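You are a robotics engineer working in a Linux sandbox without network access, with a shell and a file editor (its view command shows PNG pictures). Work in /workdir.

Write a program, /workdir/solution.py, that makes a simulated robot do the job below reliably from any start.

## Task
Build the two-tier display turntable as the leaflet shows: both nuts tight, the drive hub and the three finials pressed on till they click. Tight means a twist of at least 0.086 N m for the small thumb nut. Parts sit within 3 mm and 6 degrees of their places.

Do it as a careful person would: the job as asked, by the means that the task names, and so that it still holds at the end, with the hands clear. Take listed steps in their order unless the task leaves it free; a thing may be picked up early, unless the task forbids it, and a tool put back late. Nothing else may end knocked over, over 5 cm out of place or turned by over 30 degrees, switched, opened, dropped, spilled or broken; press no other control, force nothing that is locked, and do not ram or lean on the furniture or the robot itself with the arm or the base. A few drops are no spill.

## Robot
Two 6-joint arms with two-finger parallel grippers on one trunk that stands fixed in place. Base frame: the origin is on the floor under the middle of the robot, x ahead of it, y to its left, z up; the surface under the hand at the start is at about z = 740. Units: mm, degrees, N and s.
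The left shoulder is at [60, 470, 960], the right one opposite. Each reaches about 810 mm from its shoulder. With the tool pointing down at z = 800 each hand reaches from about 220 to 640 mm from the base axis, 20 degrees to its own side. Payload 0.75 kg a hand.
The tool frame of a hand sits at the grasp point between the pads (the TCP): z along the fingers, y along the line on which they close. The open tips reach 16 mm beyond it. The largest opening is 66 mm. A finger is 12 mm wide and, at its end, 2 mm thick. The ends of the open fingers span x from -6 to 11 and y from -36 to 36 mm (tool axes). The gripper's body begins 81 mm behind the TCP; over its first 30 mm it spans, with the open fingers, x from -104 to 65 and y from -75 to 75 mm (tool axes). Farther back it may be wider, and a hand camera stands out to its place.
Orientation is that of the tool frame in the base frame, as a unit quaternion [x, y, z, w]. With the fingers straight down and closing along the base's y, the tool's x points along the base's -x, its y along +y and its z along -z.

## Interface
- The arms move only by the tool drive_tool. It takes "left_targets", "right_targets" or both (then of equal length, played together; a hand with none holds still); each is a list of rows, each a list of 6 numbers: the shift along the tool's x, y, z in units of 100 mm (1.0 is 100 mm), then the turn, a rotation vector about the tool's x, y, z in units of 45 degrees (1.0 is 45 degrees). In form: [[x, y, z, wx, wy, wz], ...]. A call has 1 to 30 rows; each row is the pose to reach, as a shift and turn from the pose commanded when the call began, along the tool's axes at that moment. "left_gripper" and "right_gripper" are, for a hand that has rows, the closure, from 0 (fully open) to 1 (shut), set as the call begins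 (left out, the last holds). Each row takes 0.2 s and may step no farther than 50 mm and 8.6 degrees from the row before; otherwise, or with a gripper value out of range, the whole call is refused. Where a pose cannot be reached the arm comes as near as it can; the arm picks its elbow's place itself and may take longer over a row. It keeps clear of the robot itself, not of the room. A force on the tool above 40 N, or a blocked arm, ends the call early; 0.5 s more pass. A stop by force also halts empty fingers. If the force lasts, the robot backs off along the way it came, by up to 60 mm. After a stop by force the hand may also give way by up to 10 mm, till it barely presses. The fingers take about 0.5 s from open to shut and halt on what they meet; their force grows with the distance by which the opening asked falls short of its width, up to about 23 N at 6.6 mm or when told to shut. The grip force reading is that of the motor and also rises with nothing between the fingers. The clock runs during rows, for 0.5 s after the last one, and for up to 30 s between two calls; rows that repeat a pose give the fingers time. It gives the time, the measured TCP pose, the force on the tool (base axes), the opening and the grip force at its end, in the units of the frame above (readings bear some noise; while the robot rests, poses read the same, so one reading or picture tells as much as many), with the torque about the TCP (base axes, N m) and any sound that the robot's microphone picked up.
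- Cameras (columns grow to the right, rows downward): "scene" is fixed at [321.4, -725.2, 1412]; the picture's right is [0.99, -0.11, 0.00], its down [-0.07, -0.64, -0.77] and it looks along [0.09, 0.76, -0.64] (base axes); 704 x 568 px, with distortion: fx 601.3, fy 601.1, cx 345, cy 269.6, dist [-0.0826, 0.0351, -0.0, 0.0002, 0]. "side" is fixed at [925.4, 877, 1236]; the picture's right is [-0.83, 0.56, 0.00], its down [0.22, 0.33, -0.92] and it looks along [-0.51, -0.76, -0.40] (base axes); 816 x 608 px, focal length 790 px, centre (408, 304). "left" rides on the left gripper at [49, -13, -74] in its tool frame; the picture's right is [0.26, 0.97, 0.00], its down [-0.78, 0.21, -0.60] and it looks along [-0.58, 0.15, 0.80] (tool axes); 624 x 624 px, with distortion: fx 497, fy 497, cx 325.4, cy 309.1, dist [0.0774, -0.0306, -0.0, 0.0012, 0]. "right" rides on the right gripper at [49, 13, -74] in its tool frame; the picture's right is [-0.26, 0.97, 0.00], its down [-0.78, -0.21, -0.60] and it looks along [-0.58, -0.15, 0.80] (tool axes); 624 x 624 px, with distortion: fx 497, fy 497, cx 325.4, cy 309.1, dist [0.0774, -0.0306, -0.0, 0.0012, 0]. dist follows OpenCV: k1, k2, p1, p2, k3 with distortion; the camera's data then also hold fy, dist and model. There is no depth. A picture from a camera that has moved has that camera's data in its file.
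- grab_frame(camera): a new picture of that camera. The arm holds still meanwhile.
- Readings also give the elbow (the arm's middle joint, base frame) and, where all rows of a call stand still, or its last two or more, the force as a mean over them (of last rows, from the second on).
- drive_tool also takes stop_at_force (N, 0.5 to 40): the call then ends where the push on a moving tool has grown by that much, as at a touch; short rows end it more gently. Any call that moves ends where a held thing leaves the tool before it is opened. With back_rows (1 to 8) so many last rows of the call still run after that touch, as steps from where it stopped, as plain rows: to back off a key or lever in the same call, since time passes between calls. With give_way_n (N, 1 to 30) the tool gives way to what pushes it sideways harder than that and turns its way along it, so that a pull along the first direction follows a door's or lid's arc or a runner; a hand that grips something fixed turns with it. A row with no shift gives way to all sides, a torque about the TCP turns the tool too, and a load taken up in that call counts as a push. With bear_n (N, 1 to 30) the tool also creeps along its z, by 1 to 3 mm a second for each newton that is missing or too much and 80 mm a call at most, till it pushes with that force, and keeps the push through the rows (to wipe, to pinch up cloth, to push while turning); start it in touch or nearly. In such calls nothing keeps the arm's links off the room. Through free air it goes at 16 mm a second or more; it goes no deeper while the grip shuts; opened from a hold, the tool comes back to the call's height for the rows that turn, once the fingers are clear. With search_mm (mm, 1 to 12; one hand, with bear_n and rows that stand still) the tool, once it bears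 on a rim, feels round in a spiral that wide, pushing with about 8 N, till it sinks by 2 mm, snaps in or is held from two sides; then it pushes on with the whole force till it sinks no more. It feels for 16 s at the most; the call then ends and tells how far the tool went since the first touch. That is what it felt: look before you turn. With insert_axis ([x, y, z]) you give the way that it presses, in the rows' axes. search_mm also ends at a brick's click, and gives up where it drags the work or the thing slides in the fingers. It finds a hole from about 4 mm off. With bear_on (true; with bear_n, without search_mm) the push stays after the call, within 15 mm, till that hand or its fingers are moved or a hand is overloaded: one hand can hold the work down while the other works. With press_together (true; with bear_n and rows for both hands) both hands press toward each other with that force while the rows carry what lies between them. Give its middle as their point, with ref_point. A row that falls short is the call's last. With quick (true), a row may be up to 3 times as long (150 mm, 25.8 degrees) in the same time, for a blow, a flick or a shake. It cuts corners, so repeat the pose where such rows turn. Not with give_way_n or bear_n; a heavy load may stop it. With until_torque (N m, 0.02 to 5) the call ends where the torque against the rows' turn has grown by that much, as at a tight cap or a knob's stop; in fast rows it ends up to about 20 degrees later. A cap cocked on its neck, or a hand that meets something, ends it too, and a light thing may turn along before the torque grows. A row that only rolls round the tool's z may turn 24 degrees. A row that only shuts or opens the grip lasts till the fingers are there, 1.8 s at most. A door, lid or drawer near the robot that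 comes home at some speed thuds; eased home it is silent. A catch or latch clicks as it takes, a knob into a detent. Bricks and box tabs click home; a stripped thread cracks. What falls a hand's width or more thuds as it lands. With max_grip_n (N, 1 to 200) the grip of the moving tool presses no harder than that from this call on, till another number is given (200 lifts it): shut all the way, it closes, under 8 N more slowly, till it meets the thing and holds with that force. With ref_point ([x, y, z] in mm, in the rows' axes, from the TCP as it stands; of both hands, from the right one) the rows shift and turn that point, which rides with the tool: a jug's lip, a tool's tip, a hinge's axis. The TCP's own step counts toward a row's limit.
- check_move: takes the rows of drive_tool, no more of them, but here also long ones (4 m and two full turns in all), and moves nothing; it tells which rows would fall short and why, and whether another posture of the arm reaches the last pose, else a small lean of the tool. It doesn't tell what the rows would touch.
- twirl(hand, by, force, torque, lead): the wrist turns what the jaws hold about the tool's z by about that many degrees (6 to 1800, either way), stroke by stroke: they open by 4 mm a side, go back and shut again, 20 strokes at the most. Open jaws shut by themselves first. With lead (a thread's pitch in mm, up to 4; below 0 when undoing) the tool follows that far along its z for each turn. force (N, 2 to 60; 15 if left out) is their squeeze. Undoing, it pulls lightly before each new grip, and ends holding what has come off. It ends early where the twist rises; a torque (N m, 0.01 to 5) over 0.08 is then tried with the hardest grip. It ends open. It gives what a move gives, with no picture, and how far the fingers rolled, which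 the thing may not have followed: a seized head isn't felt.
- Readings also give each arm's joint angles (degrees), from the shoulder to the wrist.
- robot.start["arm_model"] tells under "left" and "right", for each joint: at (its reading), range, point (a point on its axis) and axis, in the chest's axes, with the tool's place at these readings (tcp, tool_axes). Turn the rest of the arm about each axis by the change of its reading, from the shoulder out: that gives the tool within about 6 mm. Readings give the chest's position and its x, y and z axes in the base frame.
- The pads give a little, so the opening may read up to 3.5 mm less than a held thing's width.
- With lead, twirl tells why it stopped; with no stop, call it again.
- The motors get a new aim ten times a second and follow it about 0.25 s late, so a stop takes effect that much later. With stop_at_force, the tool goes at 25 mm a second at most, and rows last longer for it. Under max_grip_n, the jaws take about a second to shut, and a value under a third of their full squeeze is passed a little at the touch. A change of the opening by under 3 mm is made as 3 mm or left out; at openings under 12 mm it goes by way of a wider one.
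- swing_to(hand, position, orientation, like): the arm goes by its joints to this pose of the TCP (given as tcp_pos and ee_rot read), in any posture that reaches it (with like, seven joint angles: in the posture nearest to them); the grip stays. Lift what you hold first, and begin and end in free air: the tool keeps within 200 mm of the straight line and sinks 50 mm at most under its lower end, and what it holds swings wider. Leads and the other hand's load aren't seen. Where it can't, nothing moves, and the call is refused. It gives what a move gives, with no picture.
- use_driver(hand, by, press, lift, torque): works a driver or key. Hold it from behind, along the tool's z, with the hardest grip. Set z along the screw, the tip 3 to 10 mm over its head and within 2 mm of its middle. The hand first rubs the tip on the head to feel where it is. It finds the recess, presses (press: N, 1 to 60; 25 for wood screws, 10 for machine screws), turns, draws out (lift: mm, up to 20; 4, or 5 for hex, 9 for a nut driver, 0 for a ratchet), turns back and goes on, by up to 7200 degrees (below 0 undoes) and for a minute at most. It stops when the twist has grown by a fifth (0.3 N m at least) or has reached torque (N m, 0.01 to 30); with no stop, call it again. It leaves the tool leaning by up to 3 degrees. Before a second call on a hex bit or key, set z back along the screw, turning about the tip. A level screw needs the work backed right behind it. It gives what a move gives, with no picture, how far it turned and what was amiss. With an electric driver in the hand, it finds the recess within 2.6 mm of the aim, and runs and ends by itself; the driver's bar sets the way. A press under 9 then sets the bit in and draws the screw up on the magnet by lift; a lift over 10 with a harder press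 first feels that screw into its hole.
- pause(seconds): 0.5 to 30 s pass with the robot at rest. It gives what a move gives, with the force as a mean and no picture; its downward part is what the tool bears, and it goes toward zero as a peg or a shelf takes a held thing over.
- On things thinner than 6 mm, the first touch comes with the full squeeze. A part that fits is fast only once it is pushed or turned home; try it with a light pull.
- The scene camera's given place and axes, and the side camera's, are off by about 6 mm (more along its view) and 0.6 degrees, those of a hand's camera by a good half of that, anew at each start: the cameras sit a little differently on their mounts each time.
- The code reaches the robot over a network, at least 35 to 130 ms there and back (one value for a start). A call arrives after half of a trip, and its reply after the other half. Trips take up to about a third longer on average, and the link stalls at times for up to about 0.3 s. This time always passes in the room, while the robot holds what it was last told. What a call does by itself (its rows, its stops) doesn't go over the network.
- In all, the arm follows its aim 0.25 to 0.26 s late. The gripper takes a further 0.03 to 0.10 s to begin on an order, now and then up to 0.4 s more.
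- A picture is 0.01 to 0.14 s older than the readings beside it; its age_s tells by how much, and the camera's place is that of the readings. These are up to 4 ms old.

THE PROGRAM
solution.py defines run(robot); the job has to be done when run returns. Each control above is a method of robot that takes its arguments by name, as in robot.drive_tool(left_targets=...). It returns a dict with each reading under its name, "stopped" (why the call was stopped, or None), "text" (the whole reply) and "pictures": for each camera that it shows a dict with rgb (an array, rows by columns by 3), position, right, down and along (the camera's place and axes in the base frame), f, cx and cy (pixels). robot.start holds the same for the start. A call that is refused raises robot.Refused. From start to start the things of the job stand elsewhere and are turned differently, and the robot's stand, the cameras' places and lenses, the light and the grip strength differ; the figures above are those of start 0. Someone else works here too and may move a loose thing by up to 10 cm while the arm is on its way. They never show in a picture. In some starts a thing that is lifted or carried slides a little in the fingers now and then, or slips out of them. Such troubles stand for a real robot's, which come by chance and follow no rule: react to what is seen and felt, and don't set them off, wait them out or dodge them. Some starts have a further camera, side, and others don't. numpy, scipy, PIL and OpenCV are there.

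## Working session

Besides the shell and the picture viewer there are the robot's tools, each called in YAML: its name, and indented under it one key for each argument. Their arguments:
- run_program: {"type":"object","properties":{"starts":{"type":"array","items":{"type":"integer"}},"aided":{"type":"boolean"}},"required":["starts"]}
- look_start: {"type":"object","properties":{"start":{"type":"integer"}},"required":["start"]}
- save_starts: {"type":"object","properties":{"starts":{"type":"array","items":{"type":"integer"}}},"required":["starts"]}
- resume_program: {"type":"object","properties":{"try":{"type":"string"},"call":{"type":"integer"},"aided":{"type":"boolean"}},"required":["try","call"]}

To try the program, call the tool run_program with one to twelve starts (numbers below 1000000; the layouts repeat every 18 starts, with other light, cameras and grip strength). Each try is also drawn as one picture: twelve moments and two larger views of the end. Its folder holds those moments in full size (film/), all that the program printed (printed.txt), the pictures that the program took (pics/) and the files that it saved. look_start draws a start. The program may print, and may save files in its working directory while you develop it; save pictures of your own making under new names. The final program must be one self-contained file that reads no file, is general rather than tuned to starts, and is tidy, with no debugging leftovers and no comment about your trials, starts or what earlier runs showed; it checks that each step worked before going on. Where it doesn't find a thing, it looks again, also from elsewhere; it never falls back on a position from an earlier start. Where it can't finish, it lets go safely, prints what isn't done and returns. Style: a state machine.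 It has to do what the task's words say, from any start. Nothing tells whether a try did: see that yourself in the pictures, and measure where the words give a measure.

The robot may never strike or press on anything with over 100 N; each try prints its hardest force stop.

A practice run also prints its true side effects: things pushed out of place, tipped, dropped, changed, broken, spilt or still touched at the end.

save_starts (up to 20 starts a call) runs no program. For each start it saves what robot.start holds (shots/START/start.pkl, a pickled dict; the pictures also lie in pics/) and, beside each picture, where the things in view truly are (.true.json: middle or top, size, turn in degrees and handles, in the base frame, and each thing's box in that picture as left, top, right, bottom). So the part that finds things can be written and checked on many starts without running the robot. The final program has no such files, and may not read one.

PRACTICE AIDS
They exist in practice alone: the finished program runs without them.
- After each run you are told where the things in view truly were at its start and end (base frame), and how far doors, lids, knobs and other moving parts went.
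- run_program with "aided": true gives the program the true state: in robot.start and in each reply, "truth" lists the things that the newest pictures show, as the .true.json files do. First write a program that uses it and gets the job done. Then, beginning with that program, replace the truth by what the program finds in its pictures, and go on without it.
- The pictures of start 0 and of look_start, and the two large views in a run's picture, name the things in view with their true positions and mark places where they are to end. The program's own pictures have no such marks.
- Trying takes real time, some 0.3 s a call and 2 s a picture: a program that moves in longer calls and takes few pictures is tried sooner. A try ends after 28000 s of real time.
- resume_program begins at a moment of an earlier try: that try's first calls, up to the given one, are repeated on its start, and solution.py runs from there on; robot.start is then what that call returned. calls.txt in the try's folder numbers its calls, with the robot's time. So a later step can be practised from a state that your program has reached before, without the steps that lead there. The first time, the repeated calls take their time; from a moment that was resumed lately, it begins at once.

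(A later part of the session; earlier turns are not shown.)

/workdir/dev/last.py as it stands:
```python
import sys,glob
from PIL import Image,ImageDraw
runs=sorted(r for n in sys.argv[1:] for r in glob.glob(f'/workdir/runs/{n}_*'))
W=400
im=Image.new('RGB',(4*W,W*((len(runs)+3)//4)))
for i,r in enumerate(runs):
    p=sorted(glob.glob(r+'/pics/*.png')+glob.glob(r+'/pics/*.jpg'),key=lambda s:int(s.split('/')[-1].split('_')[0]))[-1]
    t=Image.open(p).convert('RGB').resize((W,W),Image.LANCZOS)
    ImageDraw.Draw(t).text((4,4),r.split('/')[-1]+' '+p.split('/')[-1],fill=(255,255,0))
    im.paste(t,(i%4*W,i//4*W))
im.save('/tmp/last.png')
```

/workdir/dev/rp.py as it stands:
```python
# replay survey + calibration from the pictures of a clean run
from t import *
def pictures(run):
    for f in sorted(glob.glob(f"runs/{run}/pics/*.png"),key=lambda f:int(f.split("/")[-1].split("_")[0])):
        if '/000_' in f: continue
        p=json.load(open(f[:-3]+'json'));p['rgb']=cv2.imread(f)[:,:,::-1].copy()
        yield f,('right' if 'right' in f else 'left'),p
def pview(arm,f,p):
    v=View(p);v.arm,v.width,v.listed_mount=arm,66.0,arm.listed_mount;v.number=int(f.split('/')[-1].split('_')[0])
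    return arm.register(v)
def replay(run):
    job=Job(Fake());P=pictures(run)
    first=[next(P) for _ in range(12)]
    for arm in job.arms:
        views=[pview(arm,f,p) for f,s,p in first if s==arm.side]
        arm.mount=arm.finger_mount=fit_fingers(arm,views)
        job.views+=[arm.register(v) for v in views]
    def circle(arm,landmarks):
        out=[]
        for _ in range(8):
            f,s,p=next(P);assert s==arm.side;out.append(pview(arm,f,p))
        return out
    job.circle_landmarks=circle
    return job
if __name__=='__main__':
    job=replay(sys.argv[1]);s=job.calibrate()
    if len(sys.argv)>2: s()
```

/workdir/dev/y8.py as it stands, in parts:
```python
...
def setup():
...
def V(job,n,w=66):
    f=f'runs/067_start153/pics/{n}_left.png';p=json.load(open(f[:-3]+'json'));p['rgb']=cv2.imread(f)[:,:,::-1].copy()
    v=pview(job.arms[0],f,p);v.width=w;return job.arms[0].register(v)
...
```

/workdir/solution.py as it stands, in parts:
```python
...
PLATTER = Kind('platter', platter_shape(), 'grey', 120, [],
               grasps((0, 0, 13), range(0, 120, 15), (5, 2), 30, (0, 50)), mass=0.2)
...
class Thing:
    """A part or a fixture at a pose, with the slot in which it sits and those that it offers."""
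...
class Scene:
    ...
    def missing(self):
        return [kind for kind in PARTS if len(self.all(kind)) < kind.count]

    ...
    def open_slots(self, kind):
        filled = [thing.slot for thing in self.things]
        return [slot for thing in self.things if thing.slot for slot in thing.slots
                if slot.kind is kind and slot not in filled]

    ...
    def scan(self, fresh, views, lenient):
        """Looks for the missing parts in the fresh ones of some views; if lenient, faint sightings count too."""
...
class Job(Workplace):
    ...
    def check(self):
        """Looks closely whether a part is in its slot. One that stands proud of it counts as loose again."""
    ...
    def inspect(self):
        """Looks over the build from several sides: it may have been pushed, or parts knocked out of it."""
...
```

```bash
cd /workdir && export OMP_NUM_THREADS=1 && grep -h "^\[491 .*held" runs/062_start124/log.txt; grep -h "^\[488 .*held" runs/062_start131/log.txt; grep -h "^\[125 .*held" -B22 runs/063_start139/log.txt | grep -v "step\|creep" | cut -c1-170; cat > dev/z2.py <<'E'
from y8 import *
job=setup();sc=job.scene
slot=sc.open_slots(PLATTER)[0];p=Thing(PLATTER,slot.pose);p.slot,p.fast=slot,True;sc.things.append(p)
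job.look_around=lambda *a:iter([V(job,1006)])
print('in place:',job.inspect().__name__,[t.kind.name for t in job.doubted])
job.look_around=lambda *a:(V(job,n) for n in (1105,1107,1109))
devlog.S['loud']=False
print('gone:',job.inspect().__name__,[t.kind.name for t in job.doubted])
for _ in range(6):
    if job.unsure: job.inspect();print('inspect',[t.kind.name for t in job.doubted])
    elif job.doubted: job.check();print('check',[k.name for k in sc.missing()],job.unsure)
vs=[V(job,n) for n in (1105,1107,1109)];devlog.S['loud']=True
sc.scan(vs,vs,True)
E
python dev/z2.py | grep -v "^   \|^ \[" | cut -c1-160 | tail -40; python dev/build.py /workdir/solution.py && cp solution.py bak/solution_068.py && rm -rf bak/src_068 && cp -r src bak/src_068; diff bak/solution_067.py solution.py; awk 'length>120' solution.py
```

```text
[491 807s 1280r] held 0.46 [-0.41  0.24  0.72  0.07  1.17 -0.08]
[488 838s 1344r] held 0.57 [-1.67  0.16  1.26  0.3   0.93 -0.36]
[97 200s 341r] held 0.93 [-0.02 -0.01  0.06  0.03 -0.06 -0.02]
[101 204s 346r] inserted [-0.34  1.26]
[106 208s 356r] plan pillar [550.  83. 790.] left to [441. 376. 760.] False costs 6.1 27.0 tilt 45
[108 217s 363r] relocate standing 0.29 231 [-0.04 -0.38 -0.52 -0.21  0.1   0.  ]
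[111 218s 365r] relocate standing 0.28 222 [-0.03 -0.06 -0.07  0.04 -0.01  0.  ]
[114 221s 368r] grip at [-0.07  0.72]
[115 223s 370r] gripped 14.6 16
[125 237s 390r] held 0.55 [-0.29  0.24 -0.05  0.49 -0.11 -0.49]
anchor base 0.69 564 [-0.44 -1.19 -0.06  0.01 -0.01  0.36]
anchor platter 0.8 453 [-0.02 -0.07  0.1   0.04  0.08  0.53]
gauge platter 0.78 453 [-0.06 -0.05  0.13] [0.05 0.11 0.54]
in place: choose []
gone: choose ['platter']
check ['platter', 'pillar', 'finial'] True
inspect ['bracket', 'roller']
check ['roller', 'platter', 'pillar', 'finial'] True
inspect ['bracket']
check ['bracket', 'roller', 'platter', 'pillar', 'finial'] True
inspect []
large platter 0 0.34 0.61 413 [646.87  27.72 757.38   4.41   0.92 108.21]
large platter 2 0.3 0.2 340 [ 609.47 -186.62  754.69   -3.95   -0.27    8.06]
large platter 0 0.29 0.2 468 [501.03 144.61 754.24   0.81  -0.57  66.65]
large platter 2 0.25 0.37 287 [ 609.82 -200.46  762.4    -4.45    1.32   77.38]
large platter 1 0.18 0.22 428 [492.69 151.75 766.41   5.59  -1.89  38.03]
large platter 1 0.16 0.07 543 [500.54 343.11 752.87  -0.37  -3.36  50.36]
found platter  [647.  27. 766.] [  4.   1. 108.]
  patch 1105 [('bracket', 0.25, 0.15), ('bracket', 0.27, 0.17)] [554.  36. 760.]
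  patch 1107 [('bracket', 0.23, 0.15), ('bracket', 0.26, 0.16)] [543.  40. 779.]
  patch 1109 [('bracket', 0.28, 0.18), ('bracket', 0.25, 0.15)] [555.  36. 760.]
  patch 1109 [('roller', 0.33, 0.19)] [526.   5. 760.]
  patch 1109 [('pillar', 0.22, 0.11)] [521.   0. 757.]
found roller VAGUE [526.   5. 760.] [  35.   27. -100.]
found bracket VAGUE [543.  23. 760.] [ 86. -32. -32.]
unused: []
undefined: []
2880 lines
1748,1749c1748,1750
<     for pitch in (0, 0, -10, 10, -25, 25):
<         guess = start = pivot @ ry(pitch) @ inv(pivot) @ pose
---
>     swivels, sinkings = [(pitch, 0) for pitch in (0, 0, -10, 10, -25, 25)], [(0, 4), (0, 8), (0, 12)]
>     for pitch, sunk in swivels + sinkings * (kind is PILLAR):
>         guess = start = shift(z=-sunk) @ pivot @ ry(pitch) @ inv(pivot) @ pose
1755c1756
<         fits[-1].rank -= np.dot(kind.miss(fits[-1].pose, pose), (0.015, 0.01))
---
>         fits[-1].rank -= np.dot(kind.miss(shift(z=0.6 * sunk) @ fits[-1].pose, pose), (0.015, 0.01))
2395c2396,2397
< COVERS = {MOTOR: NUT, HUB: PLATTER, BRACKET: PLATTER, ROLLER: PLATTER, PILLAR: TIER, TIER: FINIAL, FINIAL: None}
---
> COVERS = {MOTOR: NUT, HUB: PLATTER, BRACKET: PLATTER, ROLLER: PLATTER, PLATTER: PILLAR, PILLAR: TIER, TIER: FINIAL,
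>           FINIAL: None}
2648c2650,2654
<         """Lowers the part into its slot, and lifts it again where it is held up."""
---
>         """Lowers the part into its slot, and lifts it again where it is held up.
> 
>         A pillar that has entered is left to sink by itself, as it would bind in its sleeve. Where the build comes
>         up with a lifted part, both are set down again.
>         """
2656c2662,2663
<         if left < move.slot.leeway or not move.slot.entry or move.tries >= (2 if entered else 5):
---
>         retries = 5 if not entered else 0 if kind is PILLAR else 2
>         if left < move.slot.leeway or not move.slot.entry or move.tries >= retries:
2660a2668,2670
>         if move.slot.final and self.scene.anchor(arm.look(), move.slot.parent, move.thing) is False:
>             move.tries, self.unsure = 5, True
>             return self.insert
```

run_program:
  starts: [153,156,157,158,159,160,161,162]

```text
start 153: the program ran to its end; ended at 1981 s after 1406 calls; force stops 0; side effects: none; picture: runs/068_start153/film.png
truly, at the start (base frame, mm): green gear motor middle [571.0, -34.0, 767.0], turned -166.0 degrees; roller bracket middle [339.0, 443.0, 766.0], turned -4.0 degrees; orange roller middle [365.0, -15.0, 762.0], turned 166.0 degrees; roller bracket middle [627.0, 282.0, 766.0], turned 150.0 degrees; orange roller middle [365.0, -73.0, 762.0], turned 166.0 degrees; roller bracket middle [324.0, 488.0, 766.0], turned 87.0 degrees; orange roller middle [365.0, -131.0, 762.0], turned 166.0 degrees; roller bracket middle [306.0, 384.0, 766.0], turned -95.0 degrees; orange roller middle [365.0, -189.0, 762.0], turned 166.0 degrees; black platter middle [519.0, 467.0, 768.0], turned -92.0 degrees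; pillar middle [505.0, -10.0, 788.0], turned -90.0 degrees; pillar middle [505.0, -60.0, 788.0], turned -90.0 degrees; pillar middle [505.0, -110.0, 788.0], turned -90.0 degrees; white upper tier middle [595.0, -170.0, 771.0], turned -90.0 degrees; small thumb nut middle [320.0, -224.0, 755.0], turned -101.0 degrees; small thumb nut middle [481.0, -221.0, 755.0], turned 21.0 degrees
truly, at the end (base frame, mm): green gear motor middle [489.0, 115.0, 779.0], turned -90.0 degrees; roller bracket middle [537.0, 188.0, 778.0], turned 45.0 degrees; orange roller middle [442.0, 188.0, 791.0], turned -141.0 degrees; roller bracket middle [538.0, 93.0, 778.0], turned 135.0 degrees; orange roller middle [539.0, 92.0, 791.0], turned -136.0 degrees; roller bracket middle [441.0, 92.0, 778.0], turned 45.0 degrees; orange roller middle [538.0, 189.0, 791.0], turned 135.0 degrees; roller bracket middle [441.0, 189.0, 778.0], turned -45.0 degrees; orange roller middle [442.0, 93.0, 791.0], turned 137.0 degrees; black platter middle [490.0, 140.0, 813.0], turned -121.0 degrees; pillar middle [491.0, 192.0, 848.0], turned -79.0 degrees; pillar middle [535.0, 114.0, 848.0], turned -2.0 degrees; pillar middle [445.0, 114.0, 848.0], turned -137.0 degrees; white upper tier middle [490.0, 140.0, 883.0], turned 0.0 degrees; small thumb nut middle [460.0, 127.0, 787.0], turned 76.0 degrees; small thumb nut middle [518.0, 127.0, 787.0], turned 23.0 degrees
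carry was cut short: stopped in row 5 (left hand): the held thing left the tool; the commanded pose is now the measured one
Measured from the base, the pillars stand up to 2.5 mm from their places.
Measured from the base, the pillars stand up to 1.9 mm from their places.
Done: all parts are in place, both nuts withstood 0.092 N m, and 4 parts clicked.

start 156: the program ran to its end; ended at 1806 s after 1315 calls; force stops 0; side effects: none; picture: runs/068_start156/film.png
truly, at the start (base frame, mm): green gear motor middle [530.0, -253.0, 764.0], turned 9.0 degrees; roller bracket middle [361.0, 131.0, 766.0], turned -31.0 degrees; orange roller middle [365.0, 35.0, 762.0], turned 170.0 degrees; roller bracket middle [385.0, 360.0, 766.0], turned 101.0 degrees; orange roller middle [365.0, -23.0, 762.0], turned 170.0 degrees; roller bracket middle [324.0, 421.0, 766.0], turned 123.0 degrees; orange roller middle [365.0, -81.0, 762.0], turned 170.0 degrees; roller bracket middle [516.0, 329.0, 766.0], turned -91.0 degrees; orange roller middle [365.0, -139.0, 762.0], turned 170.0 degrees; black platter middle [527.0, 544.0, 766.0], turned -19.0 degrees; pillar middle [505.0, 40.0, 788.0], turned -90.0 degrees; pillar middle [505.0, -10.0, 788.0], turned -90.0 degrees; pillar middle [505.0, -60.0, 788.0], turned -90.0 degrees; white upper tier middle [595.0, -120.0, 771.0], turned -90.0 degrees; small thumb nut middle [579.0, 41.0, 755.0], turned -40.0 degrees; small thumb nut middle [659.0, 168.0, 755.0], turned -170.0 degrees
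truly, at the end (base frame, mm): green gear motor middle [490.0, 165.0, 779.0], turned -90.0 degrees; roller bracket middle [442.0, 238.0, 778.0], turned -45.0 degrees; orange roller middle [442.0, 142.0, 791.0], turned 134.0 degrees; roller bracket middle [538.0, 238.0, 778.0], turned 45.0 degrees; orange roller middle [538.0, 239.0, 791.0], turned -45.0 degrees; roller bracket middle [442.0, 142.0, 778.0], turned 45.0 degrees; orange roller middle [539.0, 141.0, 791.0], turned 46.0 degrees; roller bracket middle [538.0, 142.0, 778.0], turned -45.0 degrees; orange roller middle [442.0, 238.0, 791.0], turned 45.0 degrees; black platter middle [489.0, 190.0, 813.0], turned -120.0 degrees; pillar middle [444.0, 164.0, 848.0], turned -86.0 degrees; pillar middle [489.0, 242.0, 848.0], turned 115.0 degrees; pillar middle [534.0, 164.0, 848.0], turned -63.0 degrees; white upper tier middle [489.0, 190.0, 883.0], turned 0.0 degrees; small thumb nut middle [519.0, 176.0, 787.0], turned -144.0 degrees; small thumb nut middle [461.0, 176.0, 787.0], turned 63.0 degrees
Measured from the base, the pillars stand up to 0.8 mm from their places.
Done: all parts are in place, both nuts withstood 0.092 N m, and 4 parts clicked.

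start 157: the program ran to its end; ended at 1735 s after 1339 calls; force stops 0; side effects: none; picture: runs/068_start157/film.png
truly, at the start (base frame, mm): green gear motor middle [612.0, 81.0, 767.0], turned -90.0 degrees; roller bracket middle [377.0, 301.0, 766.0], turned -170.0 degrees; orange roller middle [415.0, 85.0, 762.0], turned 175.0 degrees; roller bracket middle [648.0, 400.0, 766.0], turned -172.0 degrees; orange roller middle [415.0, 27.0, 762.0], turned 175.0 degrees; roller bracket middle [377.0, 237.0, 766.0], turned -121.0 degrees; orange roller middle [415.0, -31.0, 762.0], turned 175.0 degrees; roller bracket middle [369.0, 379.0, 766.0], turned -21.0 degrees; orange roller middle [415.0, -89.0, 762.0], turned 175.0 degrees; black platter middle [573.0, 604.0, 766.0], turned 127.0 degrees; pillar middle [555.0, 90.0, 788.0], turned -90.0 degrees; pillar middle [555.0, 40.0, 788.0], turned -90.0 degrees; pillar middle [555.0, -10.0, 788.0], turned -90.0 degrees; white upper tier middle [645.0, -70.0, 771.0], turned -90.0 degrees; small thumb nut middle [699.0, 301.0, 755.0], turned 156.0 degrees; small thumb nut middle [558.0, -187.0, 755.0], turned 54.0 degrees
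truly, at the end (base frame, mm): green gear motor middle [539.0, 215.0, 779.0], turned -90.0 degrees; roller bracket middle [491.0, 193.0, 778.0], turned -135.0 degrees; orange roller middle [491.0, 288.0, 791.0], turned -136.0 degrees; roller bracket middle [587.0, 192.0, 778.0], turned -45.0 degrees; orange roller middle [588.0, 289.0, 791.0], turned 135.0 degrees; roller bracket middle [588.0, 289.0, 778.0], turned -135.0 degrees; orange roller middle [588.0, 192.0, 791.0], turned -137.0 degrees; roller bracket middle [491.0, 289.0, 778.0], turned -45.0 degrees; orange roller middle [490.0, 192.0, 791.0], turned 135.0 degrees; black platter middle [540.0, 240.0, 813.0], turned 121.0 degrees; pillar middle [495.0, 213.0, 848.0], turned 100.0 degrees; pillar middle [539.0, 292.0, 848.0], turned -74.0 degrees; pillar middle [585.0, 215.0, 848.0], turned -61.0 degrees; white upper tier middle [540.0, 241.0, 883.0], turned 1.0 degrees; small thumb nut middle [510.0, 226.0, 787.0], turned 173.0 degrees; small thumb nut middle [568.0, 226.0, 787.0], turned 134.0 degrees
carry was cut short: stopped in row 5 (left hand): the held thing left the tool; the commanded pose is now the measured one
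Measured from the base, the pillars stand up to 1.8 mm from their places.
Done: all parts are in place, both nuts withstood 0.092 N m, and 4 parts clicked.

start 158: the program ran to its end; ended at 1589 s after 1186 calls; force stops 0; side effects: none; picture: runs/068_start158/film.png
truly, at the start (base frame, mm): green gear motor middle [650.0, 128.0, 767.0], turned 127.0 degrees; roller bracket middle [439.0, 139.0, 766.0], turned -97.0 degrees; orange roller middle [365.0, 135.0, 762.0], turned 166.0 degrees; roller bracket middle [660.0, 382.0, 766.0], turned 75.0 degrees; orange roller middle [365.0, 77.0, 762.0], turned 166.0 degrees; roller bracket middle [311.0, 672.0, 766.0], turned 171.0 degrees; orange roller middle [365.0, 19.0, 762.0], turned 166.0 degrees; roller bracket middle [313.0, 582.0, 766.0], turned -64.0 degrees; orange roller middle [365.0, -39.0, 762.0], turned 166.0 degrees; black platter middle [550.0, 535.0, 771.0], turned -94.0 degrees; pillar middle [505.0, 140.0, 788.0], turned -90.0 degrees; pillar middle [505.0, 90.0, 788.0], turned -90.0 degrees; pillar middle [505.0, 40.0, 788.0], turned -90.0 degrees; white upper tier middle [595.0, -20.0, 771.0], turned -90.0 degrees; small thumb nut middle [292.0, 153.0, 755.0], turned 102.0 degrees; small thumb nut middle [331.0, 116.0, 755.0], turned 176.0 degrees
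truly, at the end (base frame, mm): green gear motor middle [489.0, 264.0, 779.0], turned -90.0 degrees; roller bracket middle [441.0, 241.0, 778.0], turned -135.0 degrees; orange roller middle [442.0, 338.0, 791.0], turned -136.0 degrees; roller bracket middle [537.0, 337.0, 778.0], turned 45.0 degrees; orange roller middle [441.0, 241.0, 791.0], turned -45.0 degrees; roller bracket middle [537.0, 242.0, 778.0], turned 135.0 degrees; orange roller middle [538.0, 338.0, 791.0], turned -45.0 degrees; roller bracket middle [441.0, 338.0, 778.0], turned -45.0 degrees; orange roller middle [538.0, 241.0, 791.0], turned -135.0 degrees; black platter middle [488.0, 290.0, 813.0], turned -120.0 degrees; pillar middle [532.0, 263.0, 848.0], turned -79.0 degrees; pillar middle [442.0, 264.0, 848.0], turned -75.0 degrees; pillar middle [488.0, 341.0, 848.0], turned -64.0 degrees; white upper tier middle [488.0, 289.0, 883.0], turned 0.0 degrees; small thumb nut middle [518.0, 276.0, 787.0], turned 131.0 degrees; small thumb nut middle [460.0, 276.0, 787.0], turned -157.0 degrees
Measured from the base, the pillars stand up to 1.5 mm from their places.
Done: all parts are in place, both nuts withstood 0.092 N m, and 4 parts clicked.

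start 159: the program ran to its end; ended at 1632 s after 1288 calls; force stops 0; side effects: none; picture: runs/068_start159/film.png
truly, at the start (base frame, mm): green gear motor middle [648.0, 285.0, 767.0], turned 76.0 degrees; roller bracket middle [620.0, 201.0, 766.0], turned 159.0 degrees; orange roller middle [365.0, 35.0, 762.0], turned 177.0 degrees; roller bracket middle [477.0, 570.0, 766.0], turned -96.0 degrees; orange roller middle [365.0, -23.0, 762.0], turned 177.0 degrees; roller bracket middle [353.0, 254.0, 766.0], turned 11.0 degrees; orange roller middle [365.0, -81.0, 762.0], turned 177.0 degrees; roller bracket middle [288.0, 488.0, 766.0], turned -96.0 degrees; orange roller middle [365.0, -139.0, 762.0], turned 177.0 degrees; black platter middle [530.0, 435.0, 771.0], turned -90.0 degrees; pillar middle [505.0, 40.0, 788.0], turned -90.0 degrees; pillar middle [505.0, -10.0, 788.0], turned -90.0 degrees; pillar middle [505.0, -60.0, 788.0], turned -90.0 degrees; white upper tier middle [595.0, -120.0, 771.0], turned -90.0 degrees; small thumb nut middle [641.0, 151.0, 755.0], turned -70.0 degrees; small thumb nut middle [376.0, -177.0, 755.0], turned 77.0 degrees
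truly, at the end (base frame, mm): green gear motor middle [491.0, 165.0, 779.0], turned -90.0 degrees; roller bracket middle [538.0, 142.0, 778.0], turned 135.0 degrees; orange roller middle [539.0, 238.0, 791.0], turned -44.0 degrees; roller bracket middle [442.0, 141.0, 778.0], turned -135.0 degrees; orange roller middle [443.0, 237.0, 791.0], turned -138.0 degrees; roller bracket middle [539.0, 238.0, 778.0], turned 45.0 degrees; orange roller middle [539.0, 141.0, 791.0], turned -137.0 degrees; roller bracket middle [442.0, 238.0, 778.0], turned -45.0 degrees; orange roller middle [443.0, 141.0, 791.0], turned -44.0 degrees; black platter middle [492.0, 190.0, 813.0], turned -120.0 degrees; pillar middle [447.0, 163.0, 848.0], turned -78.0 degrees; pillar middle [492.0, 241.0, 848.0], turned -75.0 degrees; pillar middle [537.0, 164.0, 848.0], turned -87.0 degrees; white upper tier middle [492.0, 190.0, 883.0], turned 0.0 degrees; small thumb nut middle [462.0, 176.0, 787.0], turned 5.0 degrees; red drive hub middle [491.0, 190.0, 795.0], turned 0.0 degrees
Measured from the base, the pillars stand up to 1.6 mm from their places.
Done: all parts are in place, both nuts withstood 0.092 N m, and 4 parts clicked.

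start 160: the program ran to its end; ended at 1694 s after 1276 calls; force stops 0; side effects: none; picture: runs/068_start160/film.png
truly, at the start (base frame, mm): green gear motor middle [523.0, -259.0, 762.0], turned -82.0 degrees; roller bracket middle [344.0, 513.0, 766.0], turned 169.0 degrees; orange roller middle [365.0, 35.0, 762.0], turned 175.0 degrees; roller bracket middle [429.0, 335.0, 766.0], turned -178.0 degrees; orange roller middle [365.0, -23.0, 762.0], turned 175.0 degrees; roller bracket middle [473.0, 318.0, 766.0], turned 49.0 degrees; orange roller middle [365.0, -81.0, 762.0], turned 175.0 degrees; roller bracket middle [320.0, 334.0, 766.0], turned 101.0 degrees; orange roller middle [365.0, -139.0, 762.0], turned 175.0 degrees; black platter middle [528.0, 524.0, 767.0], turned -111.0 degrees; pillar middle [505.0, 40.0, 788.0], turned -90.0 degrees; pillar middle [505.0, -10.0, 788.0], turned -90.0 degrees; pillar middle [505.0, -60.0, 788.0], turned -90.0 degrees; white upper tier middle [595.0, -120.0, 771.0], turned -90.0 degrees; small thumb nut middle [328.0, 233.0, 755.0], turned -22.0 degrees; small thumb nut middle [475.0, 57.0, 755.0], turned -83.0 degrees
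truly, at the end (base frame, mm): green gear motor middle [490.0, 165.0, 779.0], turned -90.0 degrees; roller bracket middle [538.0, 142.0, 778.0], turned -45.0 degrees; orange roller middle [539.0, 239.0, 791.0], turned -46.0 degrees; roller bracket middle [442.0, 238.0, 778.0], turned 135.0 degrees; orange roller middle [442.0, 142.0, 791.0], turned 135.0 degrees; roller bracket middle [442.0, 142.0, 778.0], turned 45.0 degrees; orange roller middle [442.0, 238.0, 791.0], turned -135.0 degrees; roller bracket middle [538.0, 239.0, 778.0], turned 45.0 degrees; orange roller middle [538.0, 141.0, 791.0], turned -135.0 degrees; black platter middle [491.0, 190.0, 813.0], turned -119.0 degrees; pillar middle [446.0, 164.0, 848.0], turned -71.0 degrees; pillar middle [490.0, 242.0, 848.0], turned -74.0 degrees; pillar middle [536.0, 165.0, 848.0], turned -55.0 degrees; white upper tier middle [491.0, 190.0, 883.0], turned 0.0 degrees; small thumb nut middle [519.0, 176.0, 787.0], turned 1.0 degrees; small thumb nut middle [461.0, 177.0, 787.0], turned -85.0 degrees
Measured from the base, the pillars stand up to 2.3 mm from their places.
Measured from the base, the pillars stand up to 1.6 mm from their places.
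Done: all parts are in place, both nuts withstood 0.092 N m, and 4 parts clicked.

start 161: the program ran to its end; ended at 1534 s after 1102 calls; force stops 0; side effects: none; picture: runs/068_start161/film.png
truly, at the start (base frame, mm): green gear motor middle [435.0, -130.0, 767.0], turned 15.0 degrees; roller bracket middle [336.0, 449.0, 766.0], turned -171.0 degrees; orange roller middle [365.0, 135.0, 762.0], turned -155.0 degrees; roller bracket middle [299.0, 232.0, 766.0], turned -119.0 degrees; orange roller middle [365.0, 77.0, 762.0], turned -154.0 degrees; roller bracket middle [492.0, 413.0, 766.0], turned -73.0 degrees; orange roller middle [365.0, 19.0, 762.0], turned -154.0 degrees; roller bracket middle [331.0, 660.0, 766.0], turned -72.0 degrees; orange roller middle [365.0, -39.0, 762.0], turned -154.0 degrees; black platter middle [530.0, 606.0, 769.0], turned 109.0 degrees; pillar middle [505.0, 140.0, 788.0], turned -90.0 degrees; pillar middle [505.0, 90.0, 788.0], turned -90.0 degrees; pillar middle [505.0, 40.0, 788.0], turned -90.0 degrees; white upper tier middle [595.0, -20.0, 771.0], turned -90.0 degrees; small thumb nut middle [314.0, -35.0, 755.0], turned -122.0 degrees; small thumb nut middle [617.0, -112.0, 755.0], turned -66.0 degrees
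truly, at the end (base frame, mm): green gear motor middle [491.0, 265.0, 779.0], turned -90.0 degrees; roller bracket middle [443.0, 339.0, 778.0], turned 135.0 degrees; orange roller middle [539.0, 338.0, 791.0], turned 116.0 degrees; roller bracket middle [538.0, 242.0, 778.0], turned -45.0 degrees; orange roller middle [443.0, 338.0, 791.0], turned -138.0 degrees; roller bracket middle [539.0, 338.0, 778.0], turned -135.0 degrees; orange roller middle [443.0, 242.0, 791.0], turned -42.0 degrees; roller bracket middle [442.0, 242.0, 778.0], turned -135.0 degrees; orange roller middle [539.0, 242.0, 791.0], turned -137.0 degrees; black platter middle [492.0, 290.0, 813.0], turned 121.0 degrees; pillar middle [447.0, 264.0, 848.0], turned -89.0 degrees; pillar middle [537.0, 264.0, 848.0], turned -63.0 degrees; pillar middle [491.0, 342.0, 848.0], turned -60.0 degrees; white upper tier middle [492.0, 290.0, 883.0], turned 1.0 degrees; small thumb nut middle [519.0, 276.0, 787.0], turned -103.0 degrees; small thumb nut middle [461.0, 276.0, 787.0], turned 62.0 degrees
Measured from the base, the pillars stand up to 1.7 mm from their places.
Done: all parts are in place, both nuts withstood 0.092 N m, and 4 parts clicked.

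start 162: the program ran to its end; ended at 1622 s after 1206 calls; force stops 0; side effects: none; picture: runs/068_start162/film.png
truly, at the start (base frame, mm): green gear motor middle [626.0, -85.0, 767.0], turned -101.0 degrees; roller bracket middle [300.0, 208.0, 766.0], turned 138.0 degrees; orange roller middle [365.0, -65.0, 762.0], turned -179.0 degrees; roller bracket middle [361.0, 23.0, 766.0], turned 29.0 degrees; orange roller middle [365.0, -123.0, 762.0], turned -179.0 degrees; roller bracket middle [311.0, 502.0, 766.0], turned 119.0 degrees; orange roller middle [365.0, -181.0, 762.0], turned -179.0 degrees; roller bracket middle [342.0, 236.0, 766.0], turned 29.0 degrees; orange roller middle [365.0, -239.0, 762.0], turned -179.0 degrees; black platter middle [523.0, 445.0, 766.0], turned -32.0 degrees; pillar middle [505.0, -60.0, 788.0], turned -90.0 degrees; pillar middle [505.0, -110.0, 788.0], turned -90.0 degrees; pillar middle [505.0, -160.0, 788.0], turned -90.0 degrees; white upper tier middle [595.0, -220.0, 771.0], turned -90.0 degrees; small thumb nut middle [287.0, 130.0, 755.0], turned 142.0 degrees; small thumb nut middle [587.0, -357.0, 747.0], turned 173.0 degrees
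truly, at the end (base frame, mm): green gear motor middle [490.0, 65.0, 779.0], turned -90.0 degrees; roller bracket middle [538.0, 138.0, 778.0], turned -135.0 degrees; orange roller middle [442.0, 138.0, 791.0], turned 45.0 degrees; roller bracket middle [538.0, 42.0, 778.0], turned 135.0 degrees; orange roller middle [539.0, 42.0, 791.0], turned 45.0 degrees; roller bracket middle [442.0, 138.0, 778.0], turned 135.0 degrees; orange roller middle [538.0, 137.0, 791.0], turned -45.0 degrees; roller bracket middle [441.0, 42.0, 778.0], turned 45.0 degrees; orange roller middle [442.0, 43.0, 791.0], turned 135.0 degrees; black platter middle [489.0, 91.0, 813.0], turned -119.0 degrees; pillar middle [489.0, 143.0, 848.0], turned -87.0 degrees; pillar middle [445.0, 65.0, 848.0], turned -78.0 degrees; pillar middle [535.0, 66.0, 848.0], turned -164.0 degrees; white upper tier middle [489.0, 91.0, 883.0], turned 1.0 degrees; small thumb nut middle [519.0, 76.0, 787.0], turned 95.0 degrees; small thumb nut middle [461.0, 76.0, 787.0], turned -6.0 degrees
Measured from the base, the pillars stand up to 2.1 mm from their places.
Done: all parts are in place, both nuts withstood 0.092 N m, and 4 parts clicked.
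```

```bash
cd /workdir && python dev/last.py 068; cmp solution.py bak/solution_068.py
```

```text
(no output)
```

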